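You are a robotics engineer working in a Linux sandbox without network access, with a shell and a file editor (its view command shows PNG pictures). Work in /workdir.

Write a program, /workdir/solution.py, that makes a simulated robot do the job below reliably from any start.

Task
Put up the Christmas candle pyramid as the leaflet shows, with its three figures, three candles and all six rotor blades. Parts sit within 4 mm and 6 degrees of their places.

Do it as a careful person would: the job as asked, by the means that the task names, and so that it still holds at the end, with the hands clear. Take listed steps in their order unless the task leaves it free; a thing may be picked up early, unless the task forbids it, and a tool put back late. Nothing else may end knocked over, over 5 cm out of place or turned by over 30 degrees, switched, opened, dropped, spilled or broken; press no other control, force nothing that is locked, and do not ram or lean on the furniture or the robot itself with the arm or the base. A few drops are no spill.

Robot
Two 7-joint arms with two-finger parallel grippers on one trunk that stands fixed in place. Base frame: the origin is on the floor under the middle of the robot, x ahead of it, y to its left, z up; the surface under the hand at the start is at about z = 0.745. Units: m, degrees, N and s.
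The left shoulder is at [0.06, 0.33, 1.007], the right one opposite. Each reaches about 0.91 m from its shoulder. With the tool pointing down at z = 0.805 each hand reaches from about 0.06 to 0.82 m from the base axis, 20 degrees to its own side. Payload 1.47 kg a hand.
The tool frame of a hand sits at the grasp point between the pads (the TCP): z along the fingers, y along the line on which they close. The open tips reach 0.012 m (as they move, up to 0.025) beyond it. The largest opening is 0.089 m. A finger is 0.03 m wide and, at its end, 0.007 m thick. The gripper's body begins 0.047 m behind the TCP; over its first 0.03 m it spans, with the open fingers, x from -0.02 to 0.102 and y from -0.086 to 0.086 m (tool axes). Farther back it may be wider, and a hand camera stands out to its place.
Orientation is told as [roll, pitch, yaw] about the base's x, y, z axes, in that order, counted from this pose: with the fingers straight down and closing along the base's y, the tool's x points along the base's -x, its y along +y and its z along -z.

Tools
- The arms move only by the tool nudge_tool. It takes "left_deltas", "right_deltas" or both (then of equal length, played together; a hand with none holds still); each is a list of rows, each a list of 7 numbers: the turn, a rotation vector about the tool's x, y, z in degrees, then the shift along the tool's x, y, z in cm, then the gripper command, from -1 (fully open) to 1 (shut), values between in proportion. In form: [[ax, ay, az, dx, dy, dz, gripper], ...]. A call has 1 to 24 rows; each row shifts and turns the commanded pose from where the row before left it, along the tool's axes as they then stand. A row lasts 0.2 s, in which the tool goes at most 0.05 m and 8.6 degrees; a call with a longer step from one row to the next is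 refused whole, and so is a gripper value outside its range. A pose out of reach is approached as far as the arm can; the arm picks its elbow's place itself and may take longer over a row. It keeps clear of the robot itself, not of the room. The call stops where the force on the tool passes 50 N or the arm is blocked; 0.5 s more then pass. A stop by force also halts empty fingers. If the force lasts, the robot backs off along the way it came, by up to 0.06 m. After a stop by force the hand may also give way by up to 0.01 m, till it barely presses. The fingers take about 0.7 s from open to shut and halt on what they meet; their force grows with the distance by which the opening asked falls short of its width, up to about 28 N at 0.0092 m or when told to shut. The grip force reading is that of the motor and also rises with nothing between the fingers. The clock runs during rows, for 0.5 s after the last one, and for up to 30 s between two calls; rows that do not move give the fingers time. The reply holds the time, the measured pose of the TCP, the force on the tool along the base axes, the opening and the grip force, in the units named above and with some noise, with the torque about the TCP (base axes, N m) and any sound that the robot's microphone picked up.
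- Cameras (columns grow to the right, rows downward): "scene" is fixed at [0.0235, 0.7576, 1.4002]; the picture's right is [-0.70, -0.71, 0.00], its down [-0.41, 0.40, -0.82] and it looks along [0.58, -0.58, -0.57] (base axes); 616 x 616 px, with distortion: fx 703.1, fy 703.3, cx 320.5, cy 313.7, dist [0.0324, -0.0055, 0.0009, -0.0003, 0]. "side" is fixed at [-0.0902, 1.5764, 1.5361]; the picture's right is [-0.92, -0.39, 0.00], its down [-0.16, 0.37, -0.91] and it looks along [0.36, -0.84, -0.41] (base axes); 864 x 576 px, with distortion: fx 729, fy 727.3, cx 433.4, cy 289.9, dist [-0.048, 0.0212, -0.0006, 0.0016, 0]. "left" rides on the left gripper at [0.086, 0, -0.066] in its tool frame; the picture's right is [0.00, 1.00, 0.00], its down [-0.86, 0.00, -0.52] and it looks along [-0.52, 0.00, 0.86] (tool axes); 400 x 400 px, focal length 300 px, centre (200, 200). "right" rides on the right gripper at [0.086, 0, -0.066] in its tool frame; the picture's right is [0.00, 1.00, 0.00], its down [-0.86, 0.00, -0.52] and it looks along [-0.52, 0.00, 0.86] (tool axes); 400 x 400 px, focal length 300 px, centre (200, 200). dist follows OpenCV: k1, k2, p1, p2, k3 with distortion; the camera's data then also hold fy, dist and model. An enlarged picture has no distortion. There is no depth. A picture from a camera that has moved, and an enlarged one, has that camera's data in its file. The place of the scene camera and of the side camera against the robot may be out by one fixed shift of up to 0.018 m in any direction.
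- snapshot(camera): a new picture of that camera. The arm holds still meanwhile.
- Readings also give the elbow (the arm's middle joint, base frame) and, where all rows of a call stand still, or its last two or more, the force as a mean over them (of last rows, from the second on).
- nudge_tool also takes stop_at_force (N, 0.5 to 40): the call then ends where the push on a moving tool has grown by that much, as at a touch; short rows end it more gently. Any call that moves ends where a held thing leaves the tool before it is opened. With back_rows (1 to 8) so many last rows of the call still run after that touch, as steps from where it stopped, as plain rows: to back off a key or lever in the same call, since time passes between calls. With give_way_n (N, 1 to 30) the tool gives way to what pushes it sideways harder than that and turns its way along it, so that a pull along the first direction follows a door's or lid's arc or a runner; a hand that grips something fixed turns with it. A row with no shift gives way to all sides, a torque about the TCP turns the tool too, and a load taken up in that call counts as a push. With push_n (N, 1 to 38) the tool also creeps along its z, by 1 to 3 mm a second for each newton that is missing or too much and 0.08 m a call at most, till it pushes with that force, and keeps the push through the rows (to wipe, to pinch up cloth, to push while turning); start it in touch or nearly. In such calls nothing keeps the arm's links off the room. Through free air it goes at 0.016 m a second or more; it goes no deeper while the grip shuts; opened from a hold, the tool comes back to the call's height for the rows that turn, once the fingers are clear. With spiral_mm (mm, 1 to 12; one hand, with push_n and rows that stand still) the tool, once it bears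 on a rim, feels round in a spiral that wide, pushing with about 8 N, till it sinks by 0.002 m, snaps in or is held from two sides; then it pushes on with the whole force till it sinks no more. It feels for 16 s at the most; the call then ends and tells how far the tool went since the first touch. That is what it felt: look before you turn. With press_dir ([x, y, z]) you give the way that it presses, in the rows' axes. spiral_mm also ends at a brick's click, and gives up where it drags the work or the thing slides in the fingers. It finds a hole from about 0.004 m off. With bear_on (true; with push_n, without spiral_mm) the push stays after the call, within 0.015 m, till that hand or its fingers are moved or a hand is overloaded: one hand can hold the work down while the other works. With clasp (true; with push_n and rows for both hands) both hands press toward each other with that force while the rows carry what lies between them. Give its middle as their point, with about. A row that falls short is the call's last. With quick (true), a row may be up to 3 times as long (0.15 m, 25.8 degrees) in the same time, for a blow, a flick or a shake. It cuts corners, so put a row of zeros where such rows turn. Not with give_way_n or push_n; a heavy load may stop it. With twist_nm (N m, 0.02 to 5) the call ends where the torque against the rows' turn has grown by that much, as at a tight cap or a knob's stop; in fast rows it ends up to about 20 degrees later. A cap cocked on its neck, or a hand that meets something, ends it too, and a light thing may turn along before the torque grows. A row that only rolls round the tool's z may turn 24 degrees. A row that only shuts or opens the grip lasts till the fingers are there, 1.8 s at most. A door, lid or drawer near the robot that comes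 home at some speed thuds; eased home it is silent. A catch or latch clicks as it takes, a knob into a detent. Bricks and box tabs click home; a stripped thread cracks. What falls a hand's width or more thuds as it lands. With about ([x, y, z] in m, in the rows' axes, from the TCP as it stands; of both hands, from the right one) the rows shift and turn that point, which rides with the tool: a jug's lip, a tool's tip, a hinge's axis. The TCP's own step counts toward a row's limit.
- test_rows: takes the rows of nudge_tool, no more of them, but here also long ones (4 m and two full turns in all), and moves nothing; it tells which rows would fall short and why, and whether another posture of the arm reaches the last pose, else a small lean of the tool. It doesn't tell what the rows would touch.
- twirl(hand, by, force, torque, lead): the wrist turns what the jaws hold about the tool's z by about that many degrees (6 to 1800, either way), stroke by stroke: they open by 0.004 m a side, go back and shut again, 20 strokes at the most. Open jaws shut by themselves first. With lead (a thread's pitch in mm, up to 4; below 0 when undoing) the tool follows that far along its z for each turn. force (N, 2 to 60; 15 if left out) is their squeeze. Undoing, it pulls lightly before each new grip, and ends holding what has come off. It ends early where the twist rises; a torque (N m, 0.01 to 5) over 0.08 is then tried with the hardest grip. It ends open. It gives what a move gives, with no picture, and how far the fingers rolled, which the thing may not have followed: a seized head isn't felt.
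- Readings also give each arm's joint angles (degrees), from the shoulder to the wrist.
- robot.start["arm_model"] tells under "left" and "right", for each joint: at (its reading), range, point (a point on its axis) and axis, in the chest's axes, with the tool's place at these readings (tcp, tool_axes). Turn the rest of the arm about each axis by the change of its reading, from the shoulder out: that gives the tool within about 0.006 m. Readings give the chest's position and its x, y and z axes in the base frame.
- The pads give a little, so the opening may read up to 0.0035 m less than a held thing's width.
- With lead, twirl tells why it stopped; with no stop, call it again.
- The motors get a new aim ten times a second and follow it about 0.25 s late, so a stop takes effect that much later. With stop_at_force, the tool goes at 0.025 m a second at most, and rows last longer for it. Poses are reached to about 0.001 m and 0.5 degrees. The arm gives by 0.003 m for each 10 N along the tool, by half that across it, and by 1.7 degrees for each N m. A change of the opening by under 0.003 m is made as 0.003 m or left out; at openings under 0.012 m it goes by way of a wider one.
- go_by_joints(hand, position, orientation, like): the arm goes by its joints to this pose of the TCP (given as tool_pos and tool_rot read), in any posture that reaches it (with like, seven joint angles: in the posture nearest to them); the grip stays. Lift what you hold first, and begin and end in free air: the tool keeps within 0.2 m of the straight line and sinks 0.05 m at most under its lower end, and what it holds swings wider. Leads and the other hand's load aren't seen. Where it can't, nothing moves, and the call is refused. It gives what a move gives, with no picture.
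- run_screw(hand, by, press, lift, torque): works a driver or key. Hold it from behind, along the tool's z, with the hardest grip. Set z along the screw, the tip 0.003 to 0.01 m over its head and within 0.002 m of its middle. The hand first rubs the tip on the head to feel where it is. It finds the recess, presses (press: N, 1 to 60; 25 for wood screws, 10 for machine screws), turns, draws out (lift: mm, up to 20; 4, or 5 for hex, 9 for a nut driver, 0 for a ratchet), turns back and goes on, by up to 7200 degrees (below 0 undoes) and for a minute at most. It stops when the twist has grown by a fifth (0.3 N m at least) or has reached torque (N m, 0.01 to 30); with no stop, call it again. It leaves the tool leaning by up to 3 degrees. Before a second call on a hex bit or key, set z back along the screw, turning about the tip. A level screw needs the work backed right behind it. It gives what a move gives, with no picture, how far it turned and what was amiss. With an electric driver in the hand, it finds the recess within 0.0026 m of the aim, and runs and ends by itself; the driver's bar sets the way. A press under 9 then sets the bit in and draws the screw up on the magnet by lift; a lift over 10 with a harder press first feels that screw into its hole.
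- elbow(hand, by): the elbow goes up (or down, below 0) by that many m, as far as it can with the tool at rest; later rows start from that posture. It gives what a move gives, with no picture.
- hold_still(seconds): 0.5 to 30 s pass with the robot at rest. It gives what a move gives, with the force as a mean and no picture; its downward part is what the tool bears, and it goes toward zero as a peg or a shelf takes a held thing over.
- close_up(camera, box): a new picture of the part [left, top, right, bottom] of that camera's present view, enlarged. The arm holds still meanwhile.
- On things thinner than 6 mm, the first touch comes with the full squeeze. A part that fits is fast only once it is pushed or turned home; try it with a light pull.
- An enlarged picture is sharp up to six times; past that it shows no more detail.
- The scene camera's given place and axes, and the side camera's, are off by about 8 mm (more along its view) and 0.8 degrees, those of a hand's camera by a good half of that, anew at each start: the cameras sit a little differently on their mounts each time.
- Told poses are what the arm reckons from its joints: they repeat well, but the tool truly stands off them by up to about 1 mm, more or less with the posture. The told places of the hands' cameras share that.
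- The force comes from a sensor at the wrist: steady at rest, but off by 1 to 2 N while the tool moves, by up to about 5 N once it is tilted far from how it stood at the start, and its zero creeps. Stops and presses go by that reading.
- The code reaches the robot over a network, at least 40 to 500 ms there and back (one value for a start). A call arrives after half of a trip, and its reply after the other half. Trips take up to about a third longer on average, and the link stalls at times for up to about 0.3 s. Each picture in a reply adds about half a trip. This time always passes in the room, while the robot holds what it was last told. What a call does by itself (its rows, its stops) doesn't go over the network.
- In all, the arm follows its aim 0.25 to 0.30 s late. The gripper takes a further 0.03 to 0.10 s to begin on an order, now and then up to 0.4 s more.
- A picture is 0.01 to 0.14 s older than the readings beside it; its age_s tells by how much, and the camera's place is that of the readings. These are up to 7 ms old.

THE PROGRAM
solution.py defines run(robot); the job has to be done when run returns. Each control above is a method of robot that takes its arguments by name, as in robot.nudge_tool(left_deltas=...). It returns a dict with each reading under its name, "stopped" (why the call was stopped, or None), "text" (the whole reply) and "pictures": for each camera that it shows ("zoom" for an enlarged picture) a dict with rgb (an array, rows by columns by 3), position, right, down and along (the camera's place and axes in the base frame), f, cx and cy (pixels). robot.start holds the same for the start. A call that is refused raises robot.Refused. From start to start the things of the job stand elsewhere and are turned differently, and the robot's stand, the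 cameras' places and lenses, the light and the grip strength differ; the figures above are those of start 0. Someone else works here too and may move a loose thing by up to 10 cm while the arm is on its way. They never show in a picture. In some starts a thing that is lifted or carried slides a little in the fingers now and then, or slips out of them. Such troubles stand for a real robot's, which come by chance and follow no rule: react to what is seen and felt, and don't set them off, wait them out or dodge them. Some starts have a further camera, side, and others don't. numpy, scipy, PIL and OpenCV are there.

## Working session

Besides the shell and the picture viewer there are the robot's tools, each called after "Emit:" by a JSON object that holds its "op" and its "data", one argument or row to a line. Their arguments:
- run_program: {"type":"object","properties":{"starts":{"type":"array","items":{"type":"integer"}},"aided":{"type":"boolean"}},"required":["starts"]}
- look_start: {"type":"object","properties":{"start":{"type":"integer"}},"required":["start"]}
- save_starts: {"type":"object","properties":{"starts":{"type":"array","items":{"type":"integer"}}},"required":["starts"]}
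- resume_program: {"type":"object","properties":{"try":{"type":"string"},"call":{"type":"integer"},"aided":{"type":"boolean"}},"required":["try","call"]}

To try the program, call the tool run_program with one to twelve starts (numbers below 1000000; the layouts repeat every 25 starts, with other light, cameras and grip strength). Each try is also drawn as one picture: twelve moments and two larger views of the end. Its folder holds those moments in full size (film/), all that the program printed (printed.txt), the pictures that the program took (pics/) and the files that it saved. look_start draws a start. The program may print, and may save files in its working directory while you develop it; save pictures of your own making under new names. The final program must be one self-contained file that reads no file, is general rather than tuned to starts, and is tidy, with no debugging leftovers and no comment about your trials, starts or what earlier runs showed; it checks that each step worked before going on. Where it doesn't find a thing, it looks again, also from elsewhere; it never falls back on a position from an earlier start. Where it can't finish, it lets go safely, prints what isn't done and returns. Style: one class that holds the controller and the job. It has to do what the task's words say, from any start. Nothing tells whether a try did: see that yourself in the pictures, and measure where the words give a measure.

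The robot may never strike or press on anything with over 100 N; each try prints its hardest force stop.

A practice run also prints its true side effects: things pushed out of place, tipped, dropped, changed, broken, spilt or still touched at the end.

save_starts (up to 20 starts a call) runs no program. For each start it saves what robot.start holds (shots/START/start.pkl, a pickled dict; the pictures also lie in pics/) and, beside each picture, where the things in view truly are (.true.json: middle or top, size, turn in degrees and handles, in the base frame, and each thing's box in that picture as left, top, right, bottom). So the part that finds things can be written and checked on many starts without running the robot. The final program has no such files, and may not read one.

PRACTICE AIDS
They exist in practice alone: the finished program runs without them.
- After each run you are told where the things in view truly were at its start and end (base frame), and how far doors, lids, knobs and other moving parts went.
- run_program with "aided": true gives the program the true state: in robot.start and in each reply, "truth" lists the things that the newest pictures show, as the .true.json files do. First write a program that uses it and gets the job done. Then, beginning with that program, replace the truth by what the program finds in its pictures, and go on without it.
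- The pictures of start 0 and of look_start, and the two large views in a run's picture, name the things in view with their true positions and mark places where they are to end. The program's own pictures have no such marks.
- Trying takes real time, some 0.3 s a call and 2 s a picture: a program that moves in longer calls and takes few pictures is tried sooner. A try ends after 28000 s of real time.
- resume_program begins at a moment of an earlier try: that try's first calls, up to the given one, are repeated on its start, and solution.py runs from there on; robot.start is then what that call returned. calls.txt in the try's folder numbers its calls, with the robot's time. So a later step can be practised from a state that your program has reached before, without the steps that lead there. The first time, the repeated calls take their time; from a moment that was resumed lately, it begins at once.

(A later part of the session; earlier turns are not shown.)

```bash
cd /workdir; sed -n 300,600p src/e_job.py
```

```text
        view.side = hand
        if self.held[hand]:
            view.load = [(self.held[hand].shape, self.load_pose(hand))]
        return view

    def calibrate(self, hand):
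        """Finds how the camera really sits on its mount, from pictures of the hand's own fingers."""
        self.mount_error[hand], sights = np.eye(4), []
        for opening in (WIDEST, 0.03):
            self.set_jaws(hand, opening)
            self.nudge(hand, np.zeros((2, 6)))
            for pose in finger_poses(self.gap(hand)):
                corners = MM * np.array(list(product((-19, 19), (-40, 3), (-2, 14))))
                view = self.picture(hand, apply(self.tool(hand) @ pose, corners))
                view.pose, view.hand = inverse(view.tool) @ view.pose, []
                sights.append((view, FINGER, pose))
        return mount_error(sights)

    def viewpoints(self, hand, target, distance, slant, side):
        """Tool poses from which the camera shows the target clear of the fingers, the handiest first."""
        natural = heading(target - self.arms[hand].points[0])
        sight = apply(CAMERA, distance * unit(np.array([0, -0.2, 1])))
        return [shift(*target) @ leaning(natural + side + more_side, 32 + slant + more_slant) @ shift(*-sight)
                for more_slant, more_side in sorted(product((0, -10, 10, -20, 20, -30), (0, 25, -25, 50, -50)),
                                                    key=lambda change: 2 * abs(change[0]) + abs(change[1]))]

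    def survey(self, shots):
        """Wide views, each of a (target, distance, slant, side), taken by the hand that is handiest."""
        first, second = sorted(HANDS, key=self.parked.get)
        turns = ([(hand, np.inf) for hand in HANDS if self.held[hand]]
                 or [(first, 0.1), (second, np.inf), (first, np.inf)])
        views, left_over = [], dict(enumerate(shots))
        for hand, across in turns:
            mine = [i for i, shot in left_over.items() if -shot[0][1] * np.sign(self.arms[hand].points[0, 1]) < across]
            if mine and not self.held[hand]:
                self.clear_for(hand)
                self.set_jaws(hand, NARROW)
            while mine:
                nearest = mine.pop(np.argmin([norm(shots[i][0] - self.tool(hand)[:3, 3]) for i in mine]))
                if self.go_to(hand, self.viewpoints(hand, *shots[nearest])):
                    views.append(self.picture(hand))
                    del left_over[nearest]
        return views

    def prepare(self, views, *but):
        """Readies views for a search, with the known things taken out of them."""
        for view in views:
            if view.side not in self.wood:
                self.wood[view.side] = table_tint([other for other in views if other.side == view.side])
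            study(view, self.wood[view.side])
            for thing in self.obstacles(*but):
                explain(view, thing)
        return views

    def enter(self, thing, views):
        """Adds a find to the stock, unless it is one too many or clashes with a known thing."""
        if thing.kind in self.missing() and overlap(thing.shape, thing.pose, self.obstacles()) < 0.45:
            self.things.append(thing)
            self.note_if_seated(thing)
            for view in views:
                explain(view, thing)

    def confirm(self, guess):
        """The thing as two close views show it, or None if it is not there."""
        middle = apply(guess.pose, guess.shape.middle)
        views = self.prepare(self.survey([(middle, 0.16 + guess.shape.radius, 20, side) for side in (35, -35)]))
        if not views:
            return None
        found = [appraise(guess.kind, guess.pose, views, self.obstacles()),
                 *detect(guess.kind, views, region(middle, 0.04, lowest(guess.shape, guess.pose) + 0.03),
                         self.obstacles(), 1, self.luck)]
        best = max(found, key=lambda thing: thing.merit)
        return best if best.merit > 0.85 * SURE[guess.kind] else None

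    def recognise(self, kinds, views, where):
        """Adds the missing things of these kinds that the views show; doubtful ones get a closer look."""
        for doubts, kind in product((0, 0, 3), kinds):
            count = KIT[kind] - len(self.all_of(kind))
            known = self.obstacles() + [phantom for phantom in self.phantoms if phantom.kind == kind]
            for guess in detect(kind, views, where, known, count, self.luck) if count and views else ():
                if guess.merit > SURE[kind]:
                    self.enter(guess, views)
                elif (doubts and guess.merit > 0.3 * SURE[kind] and kind in self.missing()
                      and overlap(guess.shape, guess.pose, self.obstacles()) < 0.45):
                    doubts -= 1
                    thing = self.confirm(guess)
                    if thing:
                        self.enter(thing, views)
                    else:
                        self.phantoms.append(guess)

    def take_stock(self):
        """Looks over the whole bench for whatever is not accounted for."""
        jitter = self.luck.uniform(-0.06, 0.06, 2) * bool(self.things)
        spots = [apply(self.bench, np.r_[jitter + spot, 0])
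                 for spot in product((-0.15, 0.12), (-0.44, -0.25, -0.06, 0.13, 0.32))]
        views = self.prepare(self.survey([(spot, 0.42, 0, 0) for spot in spots]))
        self.recognise(FIXTURES, views, region(self.bench[:3, 3], 0.65))
        shots = [(apply(holder.pose, np.array([0.08, 0, 0.04])), 0.3, 30, side)
                 for holder in self.all_of("frame tray") for side in (30, -30)]
        shots += [(apply(holder.pose, np.array([x, y, 0.02])), 0.3, 20, side) for holder in self.all_of("blade tray")
                  for x, y, side in ((-0.13, 0.1, -50), (-0.13, -0.1, 50), (0.1, 0, 0))]
        views += self.prepare(self.survey(shots))
        for thing in in_racks(self.missing(), views, self.obstacles()):
            self.enter(thing, views)
        self.recognise(KIT, views, region(self.bench[:3, 3], 0.65))

    def search_round(self, spot):
        """Looks for what is missing round a spot: on the table first, then on whatever stands there."""
        spot = np.r_[spot[:2], TABLE + 0.01]
        views = self.survey([(spot, 0.38, 15, side) for side in (45, 0, -45)])
        for holder in self.all_of("frame tray", "blade tray"):
            if self.shows(views, holder, 250) and self.locate(holder, views, (3, 3, 1, 0.2, 0.2, 1.5)) < 0.7 * SEEN:
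                self.lose(holder)
        self.prepare(views)
        self.recognise(FIXTURES, views, region(spot, 0.35))
        for thing in in_racks(self.missing(), views, self.obstacles()):
            self.enter(thing, views)
        self.recognise(KIT, views, region(spot, 0.25))
        tops = [apply(thing.pose, thing.shape.skin)[:, 2].max() - TABLE for thing in self.all_of(*SEATS)
                if norm((thing.pose[:3, 3] - spot)[:2]) < 0.2]
        self.recognise(KIT, views, region(spot, 0.2, max(tops + [0.035]), fallen=True))

    def search(self):
        """Looks for what is missing: round the last clue if there is one, else everywhere."""
        if self.clues:
            self.search_round(self.clues.pop())
        else:
            self.take_stock()
            for plinth in self.all_of("plinth") if self.missing() and self.vain_searches else ():
                self.search_round(plinth.pose[:3, 3] + self.luck.uniform(-0.05, 0.05, 3))
            self.vain_searches += bool(self.missing())
            self.phantoms = self.phantoms if self.vain_searches % 2 else []
        if not self.missing():
            self.clues, self.phantoms, self.vain_searches = [], [], 0

    def find_plinth(self):
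        """Looks where the plinth stands now; what is on it has gone along."""
        plinth = self.all_of("plinth")[0]
        family, middle = self.family(plinth), plinth.pose[:3, 3]
        views = self.prepare(self.survey([(middle, 0.42, 15, side) for side in (35, -35)]), *family)
        found = detect("plinth", views, region(middle, 0.15), self.obstacles(*family), 1, self.luck) if views else []
        if found and found[0].merit > 0.5 * SURE["plinth"]:
            poses = found[0].pose @ np.array(around(0, 0, 3))
            self.relocate(plinth, poses[np.argmin(norm(twist(plinth.pose, poses)))])

    def outlook(self, hand, base, points, seen, unlike, pitches=(0,)):
        """A tool pose near base that shows the points well, and from another side than the pose unlike does."""
        middle, across = points.mean(0), unit(base[:3, 1] * [1, 1, 0])
        changes = np.array(list(product((-0.035, 0, 0.035), (-0.045, -0.022, 0, 0.022, 0.045), (0, 0.03), pitches)))
        poses = np.array([shift(*(middle + a * np.cross(across, UP) + b * across + c * UP))
                          @ screw(np.r_[0, 0, 0, np.radians(pitch) * across]) @ shift(*-middle) @ base
                          for a, b, c, pitch in changes])
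        joints, strain = solve(self.arms[hand], poses)
        good = np.flatnonzero(np.isfinite(strain))
        good = good[self.room(hand, joints[good]) > 8 * MM] if len(good) else good
        if not len(good):
            raise Setback("there is no place to look from")
        mine = [(FINGER, pose) for pose in finger_poses(self.gap(hand))]
        mine += [(load.shape, load.in_hand) for load in [self.held[hand]] if load]
        others = [other for other in self.surroundings(*seen) if other[0].radius < 0.1]
        other_sight, worth = unit(self.camera(hand, unlike).pose[:3, 3] - middle), []
        for pose, change in zip(poses[good], changes[good]):
            camera = self.camera(hand, pose)
            sight = unit(camera.pose[:3, 3] - middle)
            shown = np.all(np.abs(project(camera, points) - [200, 175]) < [185, 160], 1)
            shown &= ~hidden(points, camera.pose[:3, 3], others + [(shape, pose @ place) for shape, place in mine])
            worth.append(shown.mean() + min(angle_between(sight, other_sight), 18) / 30 + min(sight[2], 0.7)
                         - 4 * norm(change[:3]) - 0.004 * abs(change[3]))
        return poses[good[np.argmax(worth)]]

    def shows(self, views, thing, least):
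        """Whether the views should show at least that many points of a thing's edges."""
        others = self.surroundings(thing)
        return sum(len(visible_edges(view, thing.shape, thing.pose, others, 200)[0]) for view in views) >= least

    def misfit(self, thing, pose):
        """How far above its seat, or above the table or tray under it, a pose would leave a thing."""
        if thing.parent:
            holder = thing.parent
            return pose[2, 3] - thing.seat[2, 3] - holder.pose[2, 3] + self.misfit(holder, holder.pose)
        points = apply(pose, thing.shape.skin)
        foot = points[np.argmin(points[:, 2])]
        return foot[2] - self.floor(foot[None])[0]

    def locate(self, thing, views, spread, members=(), guesses=None):
        """Fits a thing, with these of its parts, to the views; tells the share of its edges that they confirm."""
        sights = [(view, member.shape, inverse(thing.pose) @ member.pose)
                  for member in (thing, *members) for view in views]
        others = self.surroundings(*(self.family(thing) if guesses else [thing]))
        pose, support = max((fit(sights, guess, spread, others=others) for guess in guesses or [thing.pose]),
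                            key=lambda result: result[1] - norm(twist(thing.pose, result[0])) / 50)
        # Pictures are least sure of depth: a thing that seems to hover or sink a little is set on what bears it.
        off = self.misfit(thing, pose)
        if 0.8 * MM < abs(off) < 3.2 * MM and not (thing.kind == "blade" and tilt(pose) < 15):
            borne = shift(0, 0, np.sign(off) * 0.5 * MM - off) @ pose
            level = fit(sights, borne, (2, 2, 0.02, *spread[3:]), others=others)
            pose, support = level if level[1] > 0.8 * support else (pose, support)
        if support > SEEN:
            self.relocate(thing, pose)
        return support

    def rotor_at_rest(self, hub):
        """How the hub should sit: with its shaft, it leans toward the side that has more blades."""
        weight = sum((child.seat[:3, 0] for child in self.children(hub)), np.zeros(3))
        weight /= max(norm(weight), 1)
        foot = (self.all_of("plinth")[0].pose @ hub.parent.parent.seat @ hub.parent.seat @ hub.seat)[:3, 3]
        lean = screw(np.r_[3 * MM * weight, 0.1 * np.cross(UP, weight)])
        return shift(*foot) @ turn("z", heading(hub.pose[:3, 0])) @ lean

    def locate_holder(self, holder, views):
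        """Finds what takes the parts in wide views; the turntable and the hub may have spun, and the hub tipped."""
        members = [child for child in self.children(holder) if child.kind in (*FIGURES, "blade")]
        poses = [holder.pose] + ([self.rotor_at_rest(holder)] if holder.kind == "hub" else [])
        for reach in (60, 180) if holder.kind in ("turntable", "hub") else (0,):
            guesses = [spun(self.all_of("plinth")[0].pose[:3, 3], angle) @ pose
                       for pose, angle in product(poses, range(-reach, reach + 1, 20))]
            if self.locate(holder, views, PLAY[holder.kind], members, guesses) > SEEN:
                return True
        return False

    def check_grip(self, view):
        """Refines how the held part sits in the fingers; False if it seems to have slid."""
        load, view.load = self.held[view.side], []
        sights, pivot = [(view, load.shape, np.eye(4))], view.tool @ PADS
        pose, support = fit(sights, view.tool @ load.gripped, (0.5, 0.4, 0.5, 1.5, 1, 1.5), pivot)
        _, elsewhere = fit(sights, view.tool @ load.gripped, (5, 0.5, 5, 2, 12, 2), pivot)
        load.in_hand, view.load = inverse(view.tool) @ pose, [(load.shape, pose)]
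        return support > max(SEEN, elsewhere - 0.1)

    def side_views(self, hand, points):
        """A view across this hand's fingers from the other hand's camera, set right by the fingers in it; or none."""
        other, tool, target = HANDS[hand == "left"], self.tool(hand), points.mean(0)
        screens = hand_bodies(tool, self.gap(hand))
        small = [item for item in self.surroundings() if item[0].radius < 0.1]

        def drawback(pose):
            eye = self.camera(other, pose).pose[:3, 3]
            across = min(abs(unit(eye - target) @ tool[:3, 1]), 0.7)
            return hidden(points, eye, screens + small).mean() + 2 * norm(eye - target) - 2.5 * across

        self.set_jaws(other, NARROW)
        poses = [pose for distance, side in product((0.3, 0.38), (-35, 35))
                 for pose in self.viewpoints(other, target, distance, 25, side)]
        if not self.go_to(other, sorted(poses, key=drawback)):
            return []
        view = self.picture(other, np.vstack([points, apply(screens[0][1], FINGER_POINTS)]))
        self.park(other)
        view.hand, view.load = view.hand + screens, [(self.held[hand].shape, self.load_pose(hand))]
        error, support = fit([(view, *finger) for finger in screens[:2]], np.eye(4), (2, 2, 2, 0.1, 0.1, 0.1))
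        view.pose = inverse(error) @ view.pose
        return [view] if support > 0.7 * SEEN else []

    def measure_grip(self, views):
        """Finds anew how the held part sits in the fingers; the hand's own view alone is unsure of depth."""
        load, tool = self.held[views[0].side], views[0].tool
        for view in views:
            view.load = []
        sights, pivot = [(view, load.shape, np.eye(4)) for view in views], tool @ PADS
        reach = 4 if len(views) > 1 else 1.2
        guesses = [pivot @ turn("y", angle) @ inverse(PADS) @ load.gripped for angle in (0, -14, 14, -30, 30)]

        def worth(result):
            moved = norm(apply(result[0] @ inverse(guesses[0]), pivot[:3, 3]) - pivot[:3, 3])
            return result[1] - norm(twist(guesses[0], result[0])) / 3 - moved / (60 * MM)

        spread = (reach, 0.5, reach, 1.5, 7, 1.5)
        pose, support = max((fit(sights, guess, spread, pivot) for guess in guesses), key=worth)
        if support > 0.85 * SEEN:
            load.gripped = load.in_hand = inverse(tool) @ pose
        for view in views:
            view.load = [(load.shape, tool @ load.in_hand)]

    # ------------------------------------------------------------ planning

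    def hand_costs(self, hand, thing, tools, opening, rise, leeway=0.0):
        """The cost of having the hand at each tool pose, and of its way in and up; infinite where it can't be."""
        obstacles, arm, balls = self.obstacles(thing), self.arms[hand], whole_hand(opening)
        joints, costs = solve(arm, tools)
        gaps = clearance(link_balls(arm, joints), obstacles) - 8 * MM
        for poses, far in ((tools, False), (tools @ shift(0, 0, -0.02), False), (tools @ BACK_OFF, True),
                           (shift(0, 0, rise / 2) @ tools, False), (shift(0, 0, rise) @ tools, True)):
            live = np.isfinite(costs) & (gaps > MM)
            if live.any():
                gaps[live] = np.minimum(gaps[live], clearance(carried(poses[live], balls), obstacles, 12 * MM) + leeway)
                if far:
                    costs[live] = np.maximum(costs[live], solve(arm, poses[live], joints[live])[1])
        return costs + squeeze(gaps)

    def chart(self, thing, pose, rise, extra=0.0, is_seat=False):
        """The tool poses for a thing at a pose, by grip and spin, with a first guess of their cost for each hand."""
        grips, obstacles = GRIPS[thing.kind], self.obstacles(thing)
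        tools = levelled(thing.kind, pose) @ spins(thing.kind) @ np.array([grip.pose for grip in grips])[:, None]
        sketches = {width: hand_sketch(width + 2 * thing.slack) for width in {grip.width for grip in grips}}
        sketches = np.array([sketches[grip.width] for grip in grips])
        gaps = np.where(tools[..., 2, 2] < -0.2, 1.0, 0.0)
        for part in np.split(sketches, [12], 1):
            live = np.nonzero(gaps > MM)
            gaps[live] = np.minimum(gaps[live], clearance(carried(tools[live], part[live[0]]), obstacles, 12 * MM))
        costs, live = np.array([squeeze(gaps)] * 2), gaps > MM
        if live.any():
```

```bash
cd /workdir; sed -n 600,895p src/e_job.py
```

```text
        if live.any():
            _, some, index = np.unique(np.round(tools[live][:, :3, :2].reshape(-1, 6), 2), True, True, axis=0)
            for hand, mine in zip(HANDS, costs):
                mine[live] += solve(self.arms[hand], tools[live][some])[1][index.ravel()] + 0.15 * self.parked[hand]
        # After failures, chance leads to other ways of doing it.
        whims = self.luck.random((2, 1, len(tools[0]))) + self.luck.random((len(grips), 1))
        whims *= 0.5 * min(thing.failures, 3)
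        return Record(pose=pose, rise=rise, tools=tools, costs=costs + whims + extra + 0.15, extras=whims + extra,
                      is_seat=is_seat, checked=np.zeros((2, len(grips)), bool))

    def seat_costs(self, kind):
        """The holder, its open places and their cost: far ones go first, and the rotor stays in balance."""
        holder, seats = self.free_seats(kind)
        places = np.array([(holder.pose @ seat)[:3, 3] for seat in seats])
        if kind == "blade":
            weight = sum(child.seat[:3, 0] for child in self.children(holder))
            return holder, seats, np.array([0.6 * norm(weight + seat[:3, 0]) for seat in seats])
        return holder, seats, (kind in FIGURES) * 15 * (norm(places[:, :2]).max() - norm(places[:, :2]))

    def stopovers(self, thing, attitude):
        """Free places between and on the trays where a thing can be laid down in this attitude."""
        trays, others = self.all_of("frame tray", "blade tray"), self.obstacles(thing)
        first, second = (apply(holder.pose, np.linspace([-0.1, 0, 0], [0.1, 0, 0], 9)) for holder in trays)
        spots = np.vstack([first + share * (second - first) for share in np.linspace(-0.15, 1.15, 33)])
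        spots[:, 2] = self.floor(spots)
        disc = np.array([polar((thing.shape.radius + 5 * MM) * np.sqrt(i / 150), 137.5 * i) for i in range(151)])
        discs = np.array([dots(spot + disc + 3 * MM * UP) for spot in spots])
        spots = spots[clearance(discs, others, table=False) > 2 * MM]
        room = clearance(dots(spots + 0.05 * UP)[:, None], self.obstacles(thing, *trays), 0.15, table=False)
        chosen = []
        for spot in spots[np.argsort(-room)]:
            if len(chosen) < 4 and all(norm(spot - other) > 0.1 for other in chosen):
                chosen.append(spot)
        resting = shift(*-attitude[:3, :3] @ thing.shape.middle - attitude[:3, 3]) @ attitude
        resting[2, 3] -= lowest(thing.shape, resting) + TABLE
        return [shift(*spot) @ turn("z", angle) @ resting for spot, angle in product(chosen, range(0, 360, 45))]

    def examine(self, thing, chart, side, grip):
        """Replaces the first guess of a chart's costs, for one hand and one grip, by the real ones."""
        hand, live = HANDS[side], np.isfinite(chart.costs[side, grip])
        opening = GRIPS[thing.kind][grip].width + 2 * thing.slack
        costs = self.hand_costs(hand, thing, chart.tools[grip, live], opening, chart.rise)
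        chart.costs[side, grip, live] = costs + chart.extras[side, grip, live] + 0.15 * self.parked[hand]
        chart.checked[side, grip] = True

    def seat_charts(self, thing):
        """Charts of the open seats; only exact grips will do there."""
        holder, seats, extras = self.seat_costs(thing.kind)
        inexact = np.where([grip.exact for grip in GRIPS[thing.kind]], 0, np.inf)[:, None]
        return [self.chart(thing, holder.pose @ seat, SEATS[thing.kind].free + 0.02, extra + inexact, True)
                for seat, extra in zip(seats, extras)]

    def stop_charts(self, thing, *attitudes):
        poses = [pose for attitude in attitudes for pose in self.stopovers(thing, attitude)]
        return [self.chart(thing, pose, LIFT, 1.5) for pose in poses]

    def cheapest_way(self, thing, start, ends, stops=(), limit=np.inf):
        """The best grip from the start to one of the ends, or to a stop from which another grip gets there; or None."""
        grips, charts, first_stop = GRIPS[thing.kind], [start, *ends, *stops], len(ends) + 1
        own = np.array([grip.cost for grip in grips])
        best = np.array([chart.costs.min(-1) for chart in charts])
        for _ in range(500 if ends else 0):
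            finishes = best[1:first_stop] + own
            onward = best[first_stop:] + finishes.min(0)
            totals = best[0] + np.vstack([best[:1] + np.inf, finishes,
                                          best[first_stop:] + own + onward.min((1, 2), keepdims=True)])
            if totals.min() >= limit:
                break
            target, side, grip = np.unravel_index(np.argmin(totals), totals.shape)
            needs = [(0, side, grip), (target, side, grip)]
            if target >= first_stop:
                second = np.unravel_index(np.argmin(onward[target - first_stop]), best[0].shape)
                needs += [(target, *second), (1 + np.argmin(finishes[:, second[0], second[1]]), *second)]
            unchecked = next((need for need in needs if not charts[need[0]].checked[need[1:]]), None)
            if unchecked is None:
                tool = start.tools[grip, np.argmin(start.costs[side, grip])]
                stop = None if charts[target].is_seat else charts[target].pose
                return Record(cost=totals.min(), hand=HANDS[side], thing=thing, width=grips[grip].width,
                              grip=inverse(thing.pose) @ tool, stop=stop)
            self.examine(thing, charts[unchecked[0]], *unchecked[1:])
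            best[unchecked] = charts[unchecked[0]].costs[unchecked[1:]].min()
        return None

    def plan_from(self, thing, start):
        """The way to a seat, by a stop-over if need be; failing that, to any place where the thing lies better."""
        flipped = thing.kind == "blade" and tilt(thing.pose) > 100
        ends = self.stop_charts(thing, *ON_TIP) if flipped else self.seat_charts(thing)
        plan = self.cheapest_way(thing, start, ends)
        if plan and plan.cost < 7 + 5 * thing.moves:
            return plan
        stops = self.stop_charts(thing, ON_BACK if flipped else LYING.get(thing.kind, np.eye(4)))
        plan = self.cheapest_way(thing, start, ends, stops) or plan
        return plan or (self.cheapest_way(thing, start, stops) if thing.moves < 3 else None)

    def plan(self, thing):
        """How to take a thing, with the jaws less wide open if there is no other way; or None."""
        for thing.slack in (SLACK, SLACK / 2):
            start = self.chart(thing, thing.pose, LIFT)
            plan = np.isfinite(start.costs).any() and self.plan_from(thing, start)
            if plan:
                return plan
        return None

    def best_spin(self, hub, blade):
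        """The turn of the rotor that brings an open slot best within reach for a blade."""
        rest, start = hub.pose, self.chart(blade, blade.pose, LIFT)
        best, least = 0, np.inf
        for angle in sorted(range(-150, 181, 30), key=abs):
            effort = 1.2 * bool(angle) + abs(angle) / 100
            self.relocate(hub, spun(rest[:3, 3], angle) @ rest)
            plan = least > effort + 2 and self.cheapest_way(blade, start, self.seat_charts(blade), limit=least - effort)
            if plan:
                best, least = angle, plan.cost + effort
        self.relocate(hub, rest)
        return best

    def plan_spin(self, hub, angle):
        """How to take the hub by its knob so that the hand can turn it by this angle; or None."""
        rest, change, grips = hub.pose, spun(hub.pose[:3, 3], angle), GRIPS["hub"]
        chart, opening, plans = self.chart(hub, rest, 0), grips[0].width + 2 * hub.slack, []
        for hand, guesses in zip(HANDS, chart.costs + np.array([grip.cost for grip in grips])[:, None]):
            order = np.argsort(guesses, None)[:min(300, np.isfinite(guesses).sum())]
            if not len(order):
                continue
            tools, arm = chart.tools.reshape(-1, 4, 4)[order], self.arms[hand]
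            costs = guesses.ravel()[order] + self.hand_costs(hand, hub, tools, opening, 0)
            costs += solve(arm, change @ tools, solve(arm, tools)[0])[1]
            self.relocate(hub, change @ rest)
            costs += self.hand_costs(hand, hub, change @ tools, opening, 0)
            self.relocate(hub, rest)
            plans += [Record(cost=cost, hand=hand, thing=hub, width=grips[0].width, grip=inverse(rest) @ tool)
                      for cost, tool in zip(costs, tools) if np.isfinite(cost)]
        return min(plans, key=lambda plan: plan.cost, default=None)

    def plan_shove(self, thing):
        """How to push a thing with the shut fingers to where more grips suit it; or None."""
        points, obstacles = apply(thing.pose, thinned(thing.shape.skin, 3 * MM)), self.obstacles(thing)
        wedged, plans = clearance(dots(points + MM * UP), obstacles, 0), []
        for way in [polar(1, angle) for angle in range(0, 360, 20)] if wedged > -2.5 * MM else ():
            sweep = np.linspace(0.005, 0.04, 8)[:, None, None] * way + points + MM * UP
            length = 0.005 * np.sum(np.cumprod([clearance(dots(row), obstacles) > wedged - MM for row in sweep]))
            spots = self.luck.choice(points, 250) - self.luck.uniform(0.004, 0.025, (250, 1)) * way
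            tools = np.array([shift(*spot) @ leaning(self.luck.uniform(-180, 180), self.luck.uniform(0, 55))
                              @ shift(16 * MM, 0, -TIP) for spot in spots])
            tools = tools[clearance(carried(shift(*0.008 * way) @ tools, whole_hand(NARROW)), [thing], table=False) < 0]
            if length < 0.015 or not len(tools):
                continue
            grips = np.isfinite(self.chart(thing, shift(*length * way) @ thing.pose, LIFT).costs).sum()
            push = (length + 0.005) * way
            off_centre = norm(np.cross(tools[:, :3, 3] - points.mean(0), way))
            for hand in HANDS:
                costs = self.hand_costs(hand, None, tools, NARROW, 0) + 30 * off_centre
                for share in (0.5, 1):
                    live = np.isfinite(costs)
                    costs[live] += self.hand_costs(hand, thing, shift(*share * push) @ tools[live], NARROW, 0) / 2
                plans.append(Record(cost=costs.min() - np.log(1 + grips) - 40 * length + self.luck.random(), hand=hand,
                                    tool=tools[np.argmin(costs)], push=push))
        return min((plan for plan in plans if np.isfinite(plan.cost)), key=lambda plan: plan.cost, default=None)

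    def best_hold(self, hand, poses, extras, rise):
        """The tool pose for the handiest of these poses of the held part, or None; a tight fit will do by now."""
        load, tool = self.held[hand], self.tool(hand)
        tools = np.array([pose @ spins(load.kind) @ inverse(load.in_hand) for pose in poses])
        for leeway in (0, 1.8 * MM):
            costs = self.hand_costs(hand, load, tools.reshape(-1, 4, 4), load.width + 2 * load.slack, rise, leeway)
            costs = costs.reshape(len(poses), -1) + np.array(extras)[:, None]
            costs += 0.1 * np.array([norm(twist(tool, row)) for row in tools])
            if np.isfinite(costs).any():
                return tools[np.unravel_index(np.argmin(costs), costs.shape)]
        return None

    def is_covered(self, thing):
        """Whether another loose thing lies on it."""
        points = apply(thing.pose, thinned(thing.shape.skin, 3 * MM))
        loose = [other for other in self.obstacles(thing) if other.kind in SEATS and not other.parent]
        above = np.vstack([points + rise * MM * UP for rise in (5, 12, 20)])
        return clearance(dots(above), loose, table=False) < -0.5 * MM

    # ------------------------------------------------------------ taking and placing

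    def inspect(self, plan):
        """Finds a thing's exact pose from two views on the way to the planned grip; False if it is not there."""
        hand, thing, before = plan.hand, plan.thing, plan.thing.pose
        base, points = before @ plan.grip @ BACK_OFF, apply(before, thinned(thing.shape.skin, thing.shape.radius / 3))
        self.clear_for(hand)
        self.set_jaws(hand, plan.width + 2 * thing.slack)
        self.move(hand, self.outlook(hand, shift(0, 0, 0.03) @ base, points, [thing], base, (0, -20, 20)))
        views = [self.picture(hand)]
        if self.locate(thing, views, (2.5, 2.5, 2, 4, 4, 4)) < SEEN:
            return False
        self.move(hand, self.outlook(hand, base, points, [thing], self.tool(hand)))
        views.append(self.picture(hand, apply(thing.pose, thing.shape.skin)))
        if self.locate(thing, views, (2, 2, 2, 3, 3, 3)) < SEEN or norm((thing.pose - before)[:3, 3]) > 0.03:
            return False
        if thing.kind == "blade" and tilt(thing.pose) > 15 and self.turned_over(thing, views):
            raise Setback("the blade lies the other way up")
        return True

    def turned_over(self, blade, views):
        """Whether close views show a blade's peg on its other side; if so, notes that."""
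        sights, others = [(view, blade.shape, np.eye(4)) for view in views], self.surroundings(blade)
        (_, support), (pose, other_support) = (fit(sights, guess, (1.5, 1.5, 1.5, 2, 2, 2), others=others)
                                               for guess in (blade.pose, blade.pose @ TWINS["blade"]))
        if other_support > support + 0.015:
            blade.pose = pose
        return blade.pose is pose

    def grasp(self, plan):
        """Closes the fingers on a thing as planned; tells the force that the hand read while it was empty."""
        hand, thing = plan.hand, plan.thing
        goal = thing.pose @ plan.grip
        if clearance(carried(goal, whole_hand(plan.width + 2 * thing.slack)), self.obstacles(thing)) < -0.5 * MM:
            raise Setback(f"the {thing.kind} lies otherwise than it seemed")
        self.move(hand, goal @ shift(0, 0, -0.035))
        near, idle = self.glide(hand, goal @ shift(0, 0, -0.01), 5 * MM, touch=5), self.force(hand)
        if near:
            self.glide(hand, goal, 2 * MM, touch=4)
        if norm((self.tool(hand) - goal)[:3, 3]) > 2.5 * MM:
            self.glide(hand, goal @ BACK_OFF)
            raise Setback(f"the fingers met something on their way to the {thing.kind}")
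        self.set_jaws(hand, 0)
        if not -4.5 * MM < self.gap(hand) - plan.width < 2.5 * MM:
            self.let_go(hand, thing, max(plan.width, self.gap(hand)))
            raise Setback(f"the fingers did not close on the {thing.kind}")
        return idle

    def let_go(self, hand, thing, width):
        self.set_jaws(hand, width + 2 * thing.slack)
        self.glide(hand, self.aim[hand] @ BACK_OFF, 5 * MM, touch=5)

    def spin(self, plan, angle):
        """Turns the rotor by the hub's knob."""
        hand, hub = plan.hand, plan.thing
        if not self.inspect(plan):
            raise Setback("the hub can't be made out")
        self.grasp(plan)
        start, in_hand = self.aim[hand], inverse(self.tool(hand)) @ hub.pose
        for part in np.linspace(0, angle, 1 + abs(angle) // 15)[1:]:
            if not self.glide(hand, spun(hub.pose[:3, 3], part) @ start, touch=8):
                break
        self.relocate(hub, self.tool(hand) @ in_hand)
        self.let_go(hand, hub, plan.width)

    def shove(self, thing):
        """Pushes a thing that no grip suits a little way off, if the fingers can get at it."""
        plan = self.plan_shove(thing)
        if plan:
            self.clear_for(plan.hand)
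            self.set_jaws(plan.hand, NARROW)
            self.move(plan.hand, plan.tool @ BACK_OFF)
            if self.glide(plan.hand, plan.tool, 3 * MM, touch=3):
                self.slide(plan.hand, plan.push, 3 * MM, touch=3)
                self.slide(plan.hand, -3 * MM * unit(plan.push))
            self.glide(plan.hand, self.aim[plan.hand] @ BACK_OFF, 5 * MM, touch=5)
            self.lose(thing)

    def press_home(self, plan):
        """Pushes a gripped thing that is stuck part way down into its place."""
        hand, thing, place = plan.hand, plan.thing, self.seat_under(plan.thing)
        thing.presses += 1
        self.slide(hand, -(place.off[2, 3] + 4 * MM) * thing.pose[:3, 2], MM, touch=8)
        self.let_go(hand, thing, plan.width)
        self.verify(hand, thing, place.holder, place.seat)

    def take(self, plan):
        """Looks closely at a thing, grips it and lifts it."""
        hand, thing = plan.hand, plan.thing
        if not self.inspect(plan):
            self.lose(thing)
            raise Setback(f"the {thing.kind} is not where it was")
        if self.note_if_seated(thing):
            return
        idle = self.grasp(plan)
        if self.seat_under(thing) and (thing.presses < 2 or thing.kind == "blade"):
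            self.press_home(plan)
            return
        thing.gripped = inverse(self.tool(hand)) @ thing.pose
        thing.gripped[1, 3] -= apply(thing.gripped @ plan.grip, PADS[:3, 3])[1]
        thing.in_hand, thing.width, thing.stop, thing.origin = thing.gripped, plan.width, plan.stop, thing.pose
        thing.tries, self.held[hand] = 0, thing
        self.lift(hand, idle)

    def lift(self, hand, idle):
        """Lifts the gripped part; if its peg binds, so that the tray's weight hangs on it, sets it back."""
        load, start = self.held[hand], self.aim[hand]
        most = 1.1 + 0.2 * load.failures + 0.7 * (load.kind == "turntable")
        for rise in (5 * MM, LIFT - 5 * MM):
            if not self.slide(hand, rise * UP, 3 * MM, touch=15) or (idle - self.force(hand)) @ UP > most:
                self.glide(hand, start @ shift(0, 0, MM), 2 * MM, touch=4)
                self.release(hand)
                raise Setback(f"the {load.kind} is caught")

    def release(self, hand):
        load = self.held[hand]
        load.pose, self.held[hand] = self.load_pose(hand), None
        self.let_go(hand, load, load.width)
```

```bash
cd /workdir; cat src/a_geo.py src/b_parts.py
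```

```text
"""Puts up the candle pyramid in the leaflet's order, guided by the two hand cameras."""
from contextlib import suppress
from itertools import product
from types import SimpleNamespace as Record

import cv2
import numpy as np
from scipy.spatial.transform import Rotation

MM = 1e-3
UP = np.array([0.0, 0.0, 1.0])
TABLE = 0.745
HANDS = ("left", "right")


# ---------------------------------------------------------------- poses (4 x 4 matrices)

def shift(x=0.0, y=0.0, z=0.0):
    pose = np.eye(4)
    pose[:3, 3] = x, y, z
    return pose


def turn(axis, degrees):
    pose = np.eye(4)
    pose[:3, :3] = Rotation.from_rotvec(np.radians(degrees) * np.eye(3)["xyz".index(axis)]).as_matrix()
    return pose


def screw(step):
    """The pose made of a shift (first three numbers) and a rotation vector (last three)."""
    pose = shift(*step[:3])
    pose[:3, :3] = Rotation.from_rotvec(step[3:]).as_matrix()
    return pose


def spun(point, degrees):
    """A turn about the upright through a point."""
    return shift(*point) @ turn("z", degrees) @ shift(*-point)


def inverse(pose):
    return np.linalg.inv(pose)


def apply(pose, points):
    return points @ np.swapaxes(pose[..., :3, :3], -1, -2) + (
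        pose[:3, 3] if pose.ndim == 2 else pose[..., None, :3, 3])


def norm(vectors):
    return np.linalg.norm(vectors, axis=-1)


def unit(vectors):
    return vectors / np.maximum(norm(vectors), 1e-12)[..., None]


def angle_between(a, b):
    return np.degrees(np.arccos(np.clip(np.sum(unit(a) * unit(b), -1), -1, 1)))


def heading(vector):
    return np.degrees(np.arctan2(vector[..., 1], vector[..., 0]))


def polar(radius, degrees):
    return radius * np.array([np.cos(np.radians(degrees)), np.sin(np.radians(degrees)), 0.0])


# ---------------------------------------------------------------- solids (given in mm)

def distance_field(outline):
    """Signed distance to a plane polygon, as a function of two coordinate arrays."""
    cell = max(0.06 * MM, float(np.ptp(outline, axis=0).max()) / 700)
    low = outline.min(0) - 12 * MM
    size = np.ceil((outline.max(0) + 12 * MM - low) / cell).astype(int)
    inside = np.zeros(size[::-1], np.uint8)
    cv2.fillPoly(inside, [np.round((outline - low) / cell * 16).astype(np.int32)], 1, shift=4)
    field = np.float16(cell * (cv2.distanceTransform(1 - inside, cv2.DIST_L2, 5)
                               - np.maximum(cv2.distanceTransform(inside, cv2.DIST_L2, 5) - 1, 0)))

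    def distance(a, b):
        i, j = (a - low[0]) / cell, (b - low[1]) / cell
        near_i, near_j = np.clip(i, 0, size[0] - 1), np.clip(j, 0, size[1] - 1)
        return (field[(near_j + 0.5).astype(int), (near_i + 0.5).astype(int)]
                + cell * np.maximum(np.abs(i - near_i), np.abs(j - near_j)))
    return distance


def along(a, b, spacing):
    count = max(1, int(round(norm(b - a) / spacing)))
    return a + (b - a) * ((np.arange(count) + 0.5) / count)[:, None]


def edge_rows(points, tangent, face_a, face_b):
    """Edge samples: place, direction and the two faces' normals (zero for a sharp edge)."""
    rows = np.stack(np.broadcast_arrays(points, tangent, face_a, face_b), -2).reshape(-1, 4, 3).copy()
    rows[angle_between(rows[:, 2], rows[:, 3]) > 32, 2:] = 0
    return rows


def lathe(profile, colour, pose=np.eye(4), spacing=MM):
    """A turned solid; its profile of (radius, height) runs from the axis round the outside back to it."""
    profile = np.array(profile, float) * MM
    field = distance_field(np.vstack([profile, profile[::-1] * [-1, 1]]))
    ways = unit(np.diff(profile, axis=0))
    normals = ways[:, ::-1] * [1, -1]

    def sweep(flat, angles):
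        flat = np.reshape(flat, (-1, 1, 2))
        return np.stack(np.broadcast_arrays(flat[..., 0] * np.cos(angles), flat[..., 0] * np.sin(angles),
                                            flat[..., 1]), -1)

    def ring(radius, gap):
        return np.linspace(0, 2 * np.pi, max(8, int(2 * np.pi * radius / gap)), endpoint=False)

    edges, skin, meridians = [], [], np.radians(np.arange(0, 360, 6.0))
    for i, (a, b) in enumerate(zip(profile, profile[1:])):
        if i:
            angles = ring(a[0], spacing)
            edges.append(edge_rows(sweep(a, angles), sweep([1, 0], angles + np.pi / 2),
                                   sweep(normals[i - 1], angles), sweep(normals[i], angles)))
        if abs(normals[i, 0]) > 0.1:
            edges.append(edge_rows(sweep(along(a, b, spacing), meridians), sweep(ways[i], meridians),
                                   sweep(normals[i], meridians - np.radians(3)),
                                   sweep(normals[i], meridians + np.radians(3))))
        skin += [sweep(p, ring(p[0], 2 * spacing))[0] for p in np.vstack([a, along(a, b, 2 * spacing)])]
    return solid(edges, skin, lambda p: field(np.hypot(p[..., 0], p[..., 1]), p[..., 2]), colour, pose)


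def prism(outline, low, high, colour, pose=np.eye(4), spacing=MM):
    """A counter-clockwise outline, drawn out along z."""
    field = distance_field(np.array(outline, float) * MM)
    corners = np.pad(np.array(outline, float) * MM, ((0, 0), (0, 1)))
    low, high = low * MM, high * MM
    ways = unit(np.roll(corners, -1, 0) - corners)
    normals = np.cross(ways, UP)
    edges, skin = [], []
    for i, (a, b) in enumerate(zip(corners, np.roll(corners, -1, 0))):
        for z, face in ((low, -UP), (high, UP)):
            edges.append(edge_rows(along(a, b, spacing) + z * UP, ways[i], normals[i], face))
        edges.append(edge_rows(along(a + low * UP, a + high * UP, spacing), UP, normals[i - 1], normals[i]))
        skin += [np.vstack([a, along(a, b, 2 * spacing)]) + z * UP
                 for z in np.linspace(low, high, 2 + int((high - low) / (2.5 * spacing)))]
    x, y = np.meshgrid(*[np.arange(a, b, 2 * spacing) for a, b in zip(corners.min(0)[:2], corners.max(0))])
    x, y = x[field(x, y) < 0], y[field(x, y) < 0]
    skin += [np.stack([x, y, np.full_like(x, z)], -1) for z in (low, high)]

    def distance(p):
        flat, tall = field(p[..., 0], p[..., 1]), np.maximum(low - p[..., 2], p[..., 2] - high)
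        return np.hypot(np.maximum(flat, 0), np.maximum(tall, 0)) + np.minimum(np.maximum(flat, tall), 0)
    return solid(edges, skin, distance, colour, pose)


def solid(edges, skin, distance, colour, pose):
    edges, back = np.vstack(edges) @ pose[:3, :3].T, inverse(pose)
    edges[:, 0] += pose[:3, 3]
    return Record(edges=edges, skin=apply(pose, np.vstack(skin)), colour=colour,
                  distance=lambda p: distance(apply(back, p)))


def rounded(corners, radii):
    """An outline with its corners rounded off."""
    corners, outline = np.array(corners, float), []
    for a, b, c, radius in zip(np.roll(corners, 1, 0), corners, np.roll(corners, -1, 0), radii):
        back, on = unit(a - b), unit(c - b)
        half = np.radians(angle_between(back, on)) / 2
        middle = b + unit(back + on) * radius / np.sin(half)
        first = heading(b + back * radius / np.tan(half) - middle)
        outline += [middle + polar(radius, first + step)[:2]
                    for step in np.linspace(0, 180 - 2 * np.degrees(half), 6)] if radius else [b]
    return outline


def box(x0, x1, y0, y1):
    return [(x0, y0), (x1, y0), (x1, y1), (x0, y1)]


def body(solids, holes=()):
    """Solids joined into one rigid body, less its holes."""
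    def distance(p):
        depth = np.min([s.distance(p) for s in solids], 0)
        return np.max([depth] + [-h.distance(p) for h in holes], 0)

    edges = np.vstack([s.edges for s in (*solids, *holes)])
    skin = np.vstack([s.skin for s in solids])
    colours = np.concatenate([[s.colour] * len(s.skin) for s in solids])
    bare = np.abs(distance(skin)) < 0.3 * MM
    middle = (skin.min(0) + skin.max(0)) / 2
    return Record(edges=edges[np.abs(distance(edges[:, 0])) < 0.3 * MM], skin=skin[bare], colours=colours[bare],
                  distance=distance, middle=middle, half=skin.max(0) - middle, radius=norm(skin - middle).max())


def thinned(points, cell):
    return points[np.unique(np.round(points / cell), axis=0, return_index=True)[1]]


# ---------------------------------------------------------------- pictures

def project(view, points):
    local = apply(inverse(view.pose), points)
    return view.f * local[..., :2] / np.maximum(local[..., 2:], 1e-3) + view.centre


def sample(image, pixels):
    """Interpolated image values at an array of (column, row)."""
    flat = pixels.reshape(-1, 2).astype(np.float32)
    grid = np.resize(flat, (-(-len(flat) // 1024), 1024, 2))
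    values = cv2.remap(image, grid, None, cv2.INTER_LINEAR, borderMode=cv2.BORDER_REPLICATE)
    return values.reshape(-1, *image.shape[2:])[:len(flat)].reshape(pixels.shape[:-1] + image.shape[2:])


def framed(view, pixels, margin=2):
    return np.all((pixels > margin) & (pixels < np.array(view.rgb.shape[1::-1]) - 1 - margin), -1)


def hidden(points, eye, bodies):
    """Which points the (shape, pose) bodies hide from the eye."""
    covered = np.zeros(len(points), bool)
    for shape, pose in bodies:
        start, end = apply(inverse(pose), points), apply(inverse(pose), eye)
        way = unit(end - start)
        nearest = np.sum((shape.middle - start) * way, 1)
        chord = np.sqrt(np.maximum(shape.radius ** 2 - norm(start + nearest[:, None] * way - shape.middle) ** 2, 0))
        gone, last = np.maximum(nearest - chord, 0.8 * MM), np.minimum(nearest + chord, norm(end - start))
        live = np.flatnonzero(~covered & (gone < last))
        while len(live):
            depth = shape.distance(start[live] + gone[live, None] * way[live])
            covered[live] = depth < -0.1 * MM
            gone[live] += np.maximum(depth, 0.8 * MM)
            live = live[~covered[live] & (gone[live] < last[live])]
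    return covered


def visible_edges(view, shape, pose, others, most):
    """Points and directions of the edges of a body that the view should show."""
    eye = view.pose[:3, 3]
    sight = apply(inverse(pose), eye) - shape.edges[:, 0]
    edges = shape.edges[np.sum(shape.edges[:, 2] * sight, 1) * np.sum(shape.edges[:, 3] * sight, 1) <= 0]
    points, ways = apply(pose, edges[:, 0]), edges[:, 1] @ pose[:3, :3].T
    # Edges that run away from the camera are foreshortened, and thinned out to match.
    luck = np.random.default_rng(0).random(len(points))
    keep = np.flatnonzero(framed(view, project(view, points))
                          & (luck < 1.2 * norm(np.cross(ways, unit(eye - points)))))
    keep = keep[np.linspace(0, len(keep) - 1, min(len(keep), most)).astype(int)]
    keep = keep[~hidden(points[keep], eye, [(shape, pose), *view.hand, *view.load, *others])]
    return points[keep], ways[keep]


def edge_strength(view, pixels, normals, reach):
    """How clearly an edge runs through each pixel offset along each normal (0 to 1)."""
    offsets = np.arange(-reach - 1, reach + 1.01, 0.5)
    lines = pixels[:, None] + offsets[:, None] * normals[:, None]
    aside = (normals[:, ::-1] * [1.5, -1.5])[:, None]
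    left, middle, right = (sample(view.tone, lines + k * aside) for k in (-1, 0, 1))
    across = norm((left + middle + right)[:, 4:] - (left + middle + right)[:, :-4]) / 3
    strength = np.maximum(across - norm(left - right)[:, 2:-2], 0)
    around = cv2.dilate(across, np.ones((1, 5), np.uint8))
    clear = strength ** 2 / (strength ** 2 + 0.05 ** 2)
    return clear * (across / np.maximum(around, 1e-6)) ** 12 * framed(view, lines[:, 2:-2], 0)


def fit(sights, pose, spread, frame=None, others=(), search=True):
    """Moves a rigid group until its edges lie on those in the pictures.

    sights lists (view, shape, the shape's pose in the group). spread tells how far the group may be
    off, along and about the axes of frame (mm, degrees). Returns the pose and the share of its edges
    that the pictures confirm.
    """
    if frame is None and sights:
        frame = shift(*apply(pose @ sights[0][2], sights[0][1].middle))
    scale = np.r_[np.multiply(spread[:3], MM), np.radians(spread[3:])]
    start, total, support, count = pose, np.zeros(6), 0.0, 0
    for stage, widths in enumerate(((2.5, 1.8, 1.3), (1.8, 1.3, 1.0, 0.8), (1.0, 0.8, 0.8))):
        slopes, tables = [], []
        for view, shape, offset in sights:
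            points, ways = visible_edges(view, shape, pose @ offset, others, 500)
            if len(points):
                pixels = project(view, points)
                normals = unit(project(view, points + 1e-4 * ways) - pixels)[:, ::-1] * [1, -1]
                moved = [apply(frame @ screw(step) @ inverse(frame), points) for step in np.diag(scale) / 100]
                slopes.append(np.stack([np.sum((project(view, p) - pixels) * normals, 1) for p in moved], 1) * 100)
                tables.append((view, pixels, normals))
        count = sum(map(len, slopes))
        if count < 25:
            return start, 0.0
        slope = np.vstack(slopes)
        reach = int(np.clip(2 * np.percentile(norm(slope), 80), 6, 90)) if search and not stage else 6
        table = np.vstack([edge_strength(*entry, reach) for entry in tables])
        offsets = np.arange(-reach, reach + 0.01, 0.5)
        step = best_guess(table, slope, reach) if search and not stage else np.zeros(6)
        for width in np.repeat(widths, 2):
            pull = table * np.exp(-0.5 * ((offsets - (slope @ step)[:, None]) / width) ** 2)
            mass = pull.sum(1)
            weighted = slope.T * (mass / (mass + 0.5) / (12 * width ** 2))
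            step = np.linalg.solve(weighted @ slope + np.eye(6),
                                   weighted @ (pull @ offsets / np.maximum(mass, 1e-9)) - total)
        total += step
        pose = frame @ screw(step * scale) @ inverse(frame) @ pose
        support = (table * (np.abs(offsets - (slope @ step)[:, None]) < 1.1)).max(1).mean()
    return pose, support * min(1.0, count / 80)


def best_guess(table, slope, reach):
    """A random search, coarse to fine, for the step that puts most edges on strong ones."""
    luck = np.random.default_rng(0)
    some = np.linspace(0, len(table) - 1, min(len(table), 220)).astype(int)
    table, slope = table[some], slope[some]
    best = np.zeros((1, 6))
    axes, gains = np.linalg.svd(slope / np.sqrt(len(slope)), full_matrices=False)[:0:-1]
    for width in np.geomspace(max(reach / 9, 1.5), 1.2, 5):
        size = 2 * int(width * 1.5) + 1
        smooth = cv2.GaussianBlur(cv2.dilate(table, np.ones((1, size), np.uint8)), (0, 0), width * 1.4, sigmaY=0.01)
        smooth = np.pad(smooth, ((0, 0), (1, 1)))
        scatter = 1.0 if len(best) == 1 else np.minimum(0.6, 1.2 * width / (gains + 1e-9))
        noise = luck.normal(size=(4000, 6)) * scatter
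        steps = np.vstack([best, best[luck.integers(len(best), size=len(noise))] + noise @ axes])
        columns = np.clip(2 * (steps @ slope.T + reach) + 1.5, 0, smooth.shape[1] - 1).astype(int)
        score = smooth[np.arange(len(smooth)), columns].mean(1) - 0.006 * np.sum(steps ** 2, 1)
        best = steps[np.argsort(-score)[:25]]
    return best[0]


# ---------------------------------------------------------------- the kit (mm; z is up as each part ends)

def turned(outline, colour, pose=np.eye(4), spacing=MM):
    """A turned solid from the (radius, height) corners of its outside."""
    return lathe([(0, outline[0][1]), *outline, (0, outline[-1][1])], colour, pose, spacing)


def around(radius, height, count, first=0):
    return [turn("z", first + 360 * i / count) @ shift(radius * MM, 0, height * MM) for i in range(count)]


def tray(racks):
    rims = [(-135, -131, -130, 130), (131, 135, -130, 130), (-135, 135, -130, -126), (-135, 135, 126, 130)]
    return body([prism(box(-134, 134, -129, 129), 0, 6, "blue", spacing=3 * MM),
                 *[prism(box(*rim), 5, 9.5, "pale", spacing=2 * MM) for rim in rims],
                 *[prism(box(*rack[:4]), 5, rack[4], "pale", spacing=2 * MM) for rack in racks]])


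FIGURE_FOOT = turned([(2.2, 0), (3, 0.8), (3, 8), (9, 8.01), (9, 11)], "pale")
SHAPES = {
    "plinth": body(
        [turned([(94.9, 0), (94.9, 16)], "dark", spacing=2 * MM),
         turned([(11, 15), (11, 18), (4, 18.01), (4, 25.8), (2.8, 27)], "brass", spacing=0.6 * MM),
         *[turned([(15, 15), (15, 18), (9.6, 18.01), (9.6, 31), (8.4, 31), (7.3, 29.8), (7.3, 18)], "brass", place,
                  0.6 * MM) for place in around(77, 0, 3)]],
        [turned([(4.2, 4), (4.2, 15.1), (5.1, 16), (5.11, 17)], "", place, 0.6 * MM)
         for place in around(66, 0, 3, 60)]),
    "turntable": body(
        [turned([(48, 0), (48, 11), (11, 11.01), (11, 34), (6.4, 34), (5.2, 32.8), (5.2, 14)], "pale")],
        [turned([(3.25, 2), (3.25, 10.2), (4.1, 11), (4.11, 12)], "", place, 0.5 * MM) for place in around(32, 0, 3)]),
    "fir": body([FIGURE_FOOT, turned([(3.6, 10), (3.6, 16.1), (13.45, 16.11), (7, 28.8), (12, 28.81), (7, 41.5),
                                      (9.15, 41.51), (0.8, 60)], "green")]),
    "snowman": body([FIGURE_FOOT,
                     turned([(6, 10.8), (10, 13), (11.95, 16.3), (11.95, 25.8), (10.4, 28.8), (6.5, 31.3), (6.5, 34),
                             (9, 36.4), (9, 43), (7.3, 45.8), (5, 47)], "white"),
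                     turned([(6.8, 31.2), (8.4, 32.5), (6.8, 33.9)], "red"),
                     turned([(9.45, 46.7), (9.45, 48.2), (5.9, 48.21), (6.45, 58)], "black")]),
    "candle": body([turned([(6.2, 0), (7, 0.8), (7, 51.8), (4, 54.8)], "red"),
                    turned([(0.7, 54), (0.7, 60.5)], "white")]),
    "pillar": body([turned([(3.1, 0), (4, 0.9), (4, 10), (7, 10.01), (7, 23), (5, 25.8), (7, 29.5), (5.4, 33.5),
                            (6.6, 51), (7, 72), (5.4, 94), (7, 98), (5, 101.7), (7, 104.5), (7, 117), (4, 117.01),
                            (4, 126.1), (3.1, 127)], "pale")]),
    "shaft": body([turned([(4, 0), (5, 1), (5, 111.5), (4.3, 112.2)], "dark"),
                   turned([(2.5, 111), (2.5, 122.2), (1.3, 123.4)], "steel", spacing=0.5 * MM)]),
    "yoke": body([turned([(15, 0), (15, 8)], "dark"),
                  *[turned([(11, 0), (11, 8)], "dark", end) for end in around(66, 0, 3)],
                  *[prism(box(9, 61, -7.8, 7.8), 0, 8, "dark", arm) for arm in around(0, 0, 3)]],
                 [turned([(radius - 0.9, -1), (radius, 0), (radius, 8), (radius - 0.9, 9)], "", place, 0.6 * MM)
                  for radius, place in [(5.9, np.eye(4))] + [(4.5, end) for end in around(66, 0, 3)]]),
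    "hub": body([turned([(28, 0), (28, 14), (6, 14.01), (4.9, 26), (7.9, 30), (7.9, 37), (2, 47)], "red")],
                [prism(box(-4.2, 4.2, -2.75, 2.75), -14, 0, "", slot, 0.5 * MM) for slot in around(18, 14, 6)]),
    "blade": body([prism(rounded([(24, -10.1), (96, -23.1), (96, 23.1), (24, 10.1)], [3, 12.2, 12.2, 3]), -1.05, 1.05,
                         "pale", shift(0, 0, 5.2 * MM) @ turn("x", 32)),
                   prism(box(-4.5, 29.5, -4.4, 4.4), 0, 10.3, "pale", spacing=0.5 * MM),
                   prism(box(-3.95, 3.95, -2.4, 2.4), -11, 0.5, "pale", spacing=0.5 * MM)]),
    "frame tray": tray([(85, 115.5, -116, 116, 18)]),
    "blade tray": tray([(-117.6, -89.7, -120, 120, 15.5), (-49.6, 114.4, 96.2, 121.8, 20),
                        (-49.6, 114.4, -26.3, -1.3, 20)]),
    "leaflet": body([prism(box(0, 2, -210.5, 210.5), 0, 313, "white", shift(0, 0, 3 * MM) @ turn("y", 29.5), 3 * MM)]),
}
```

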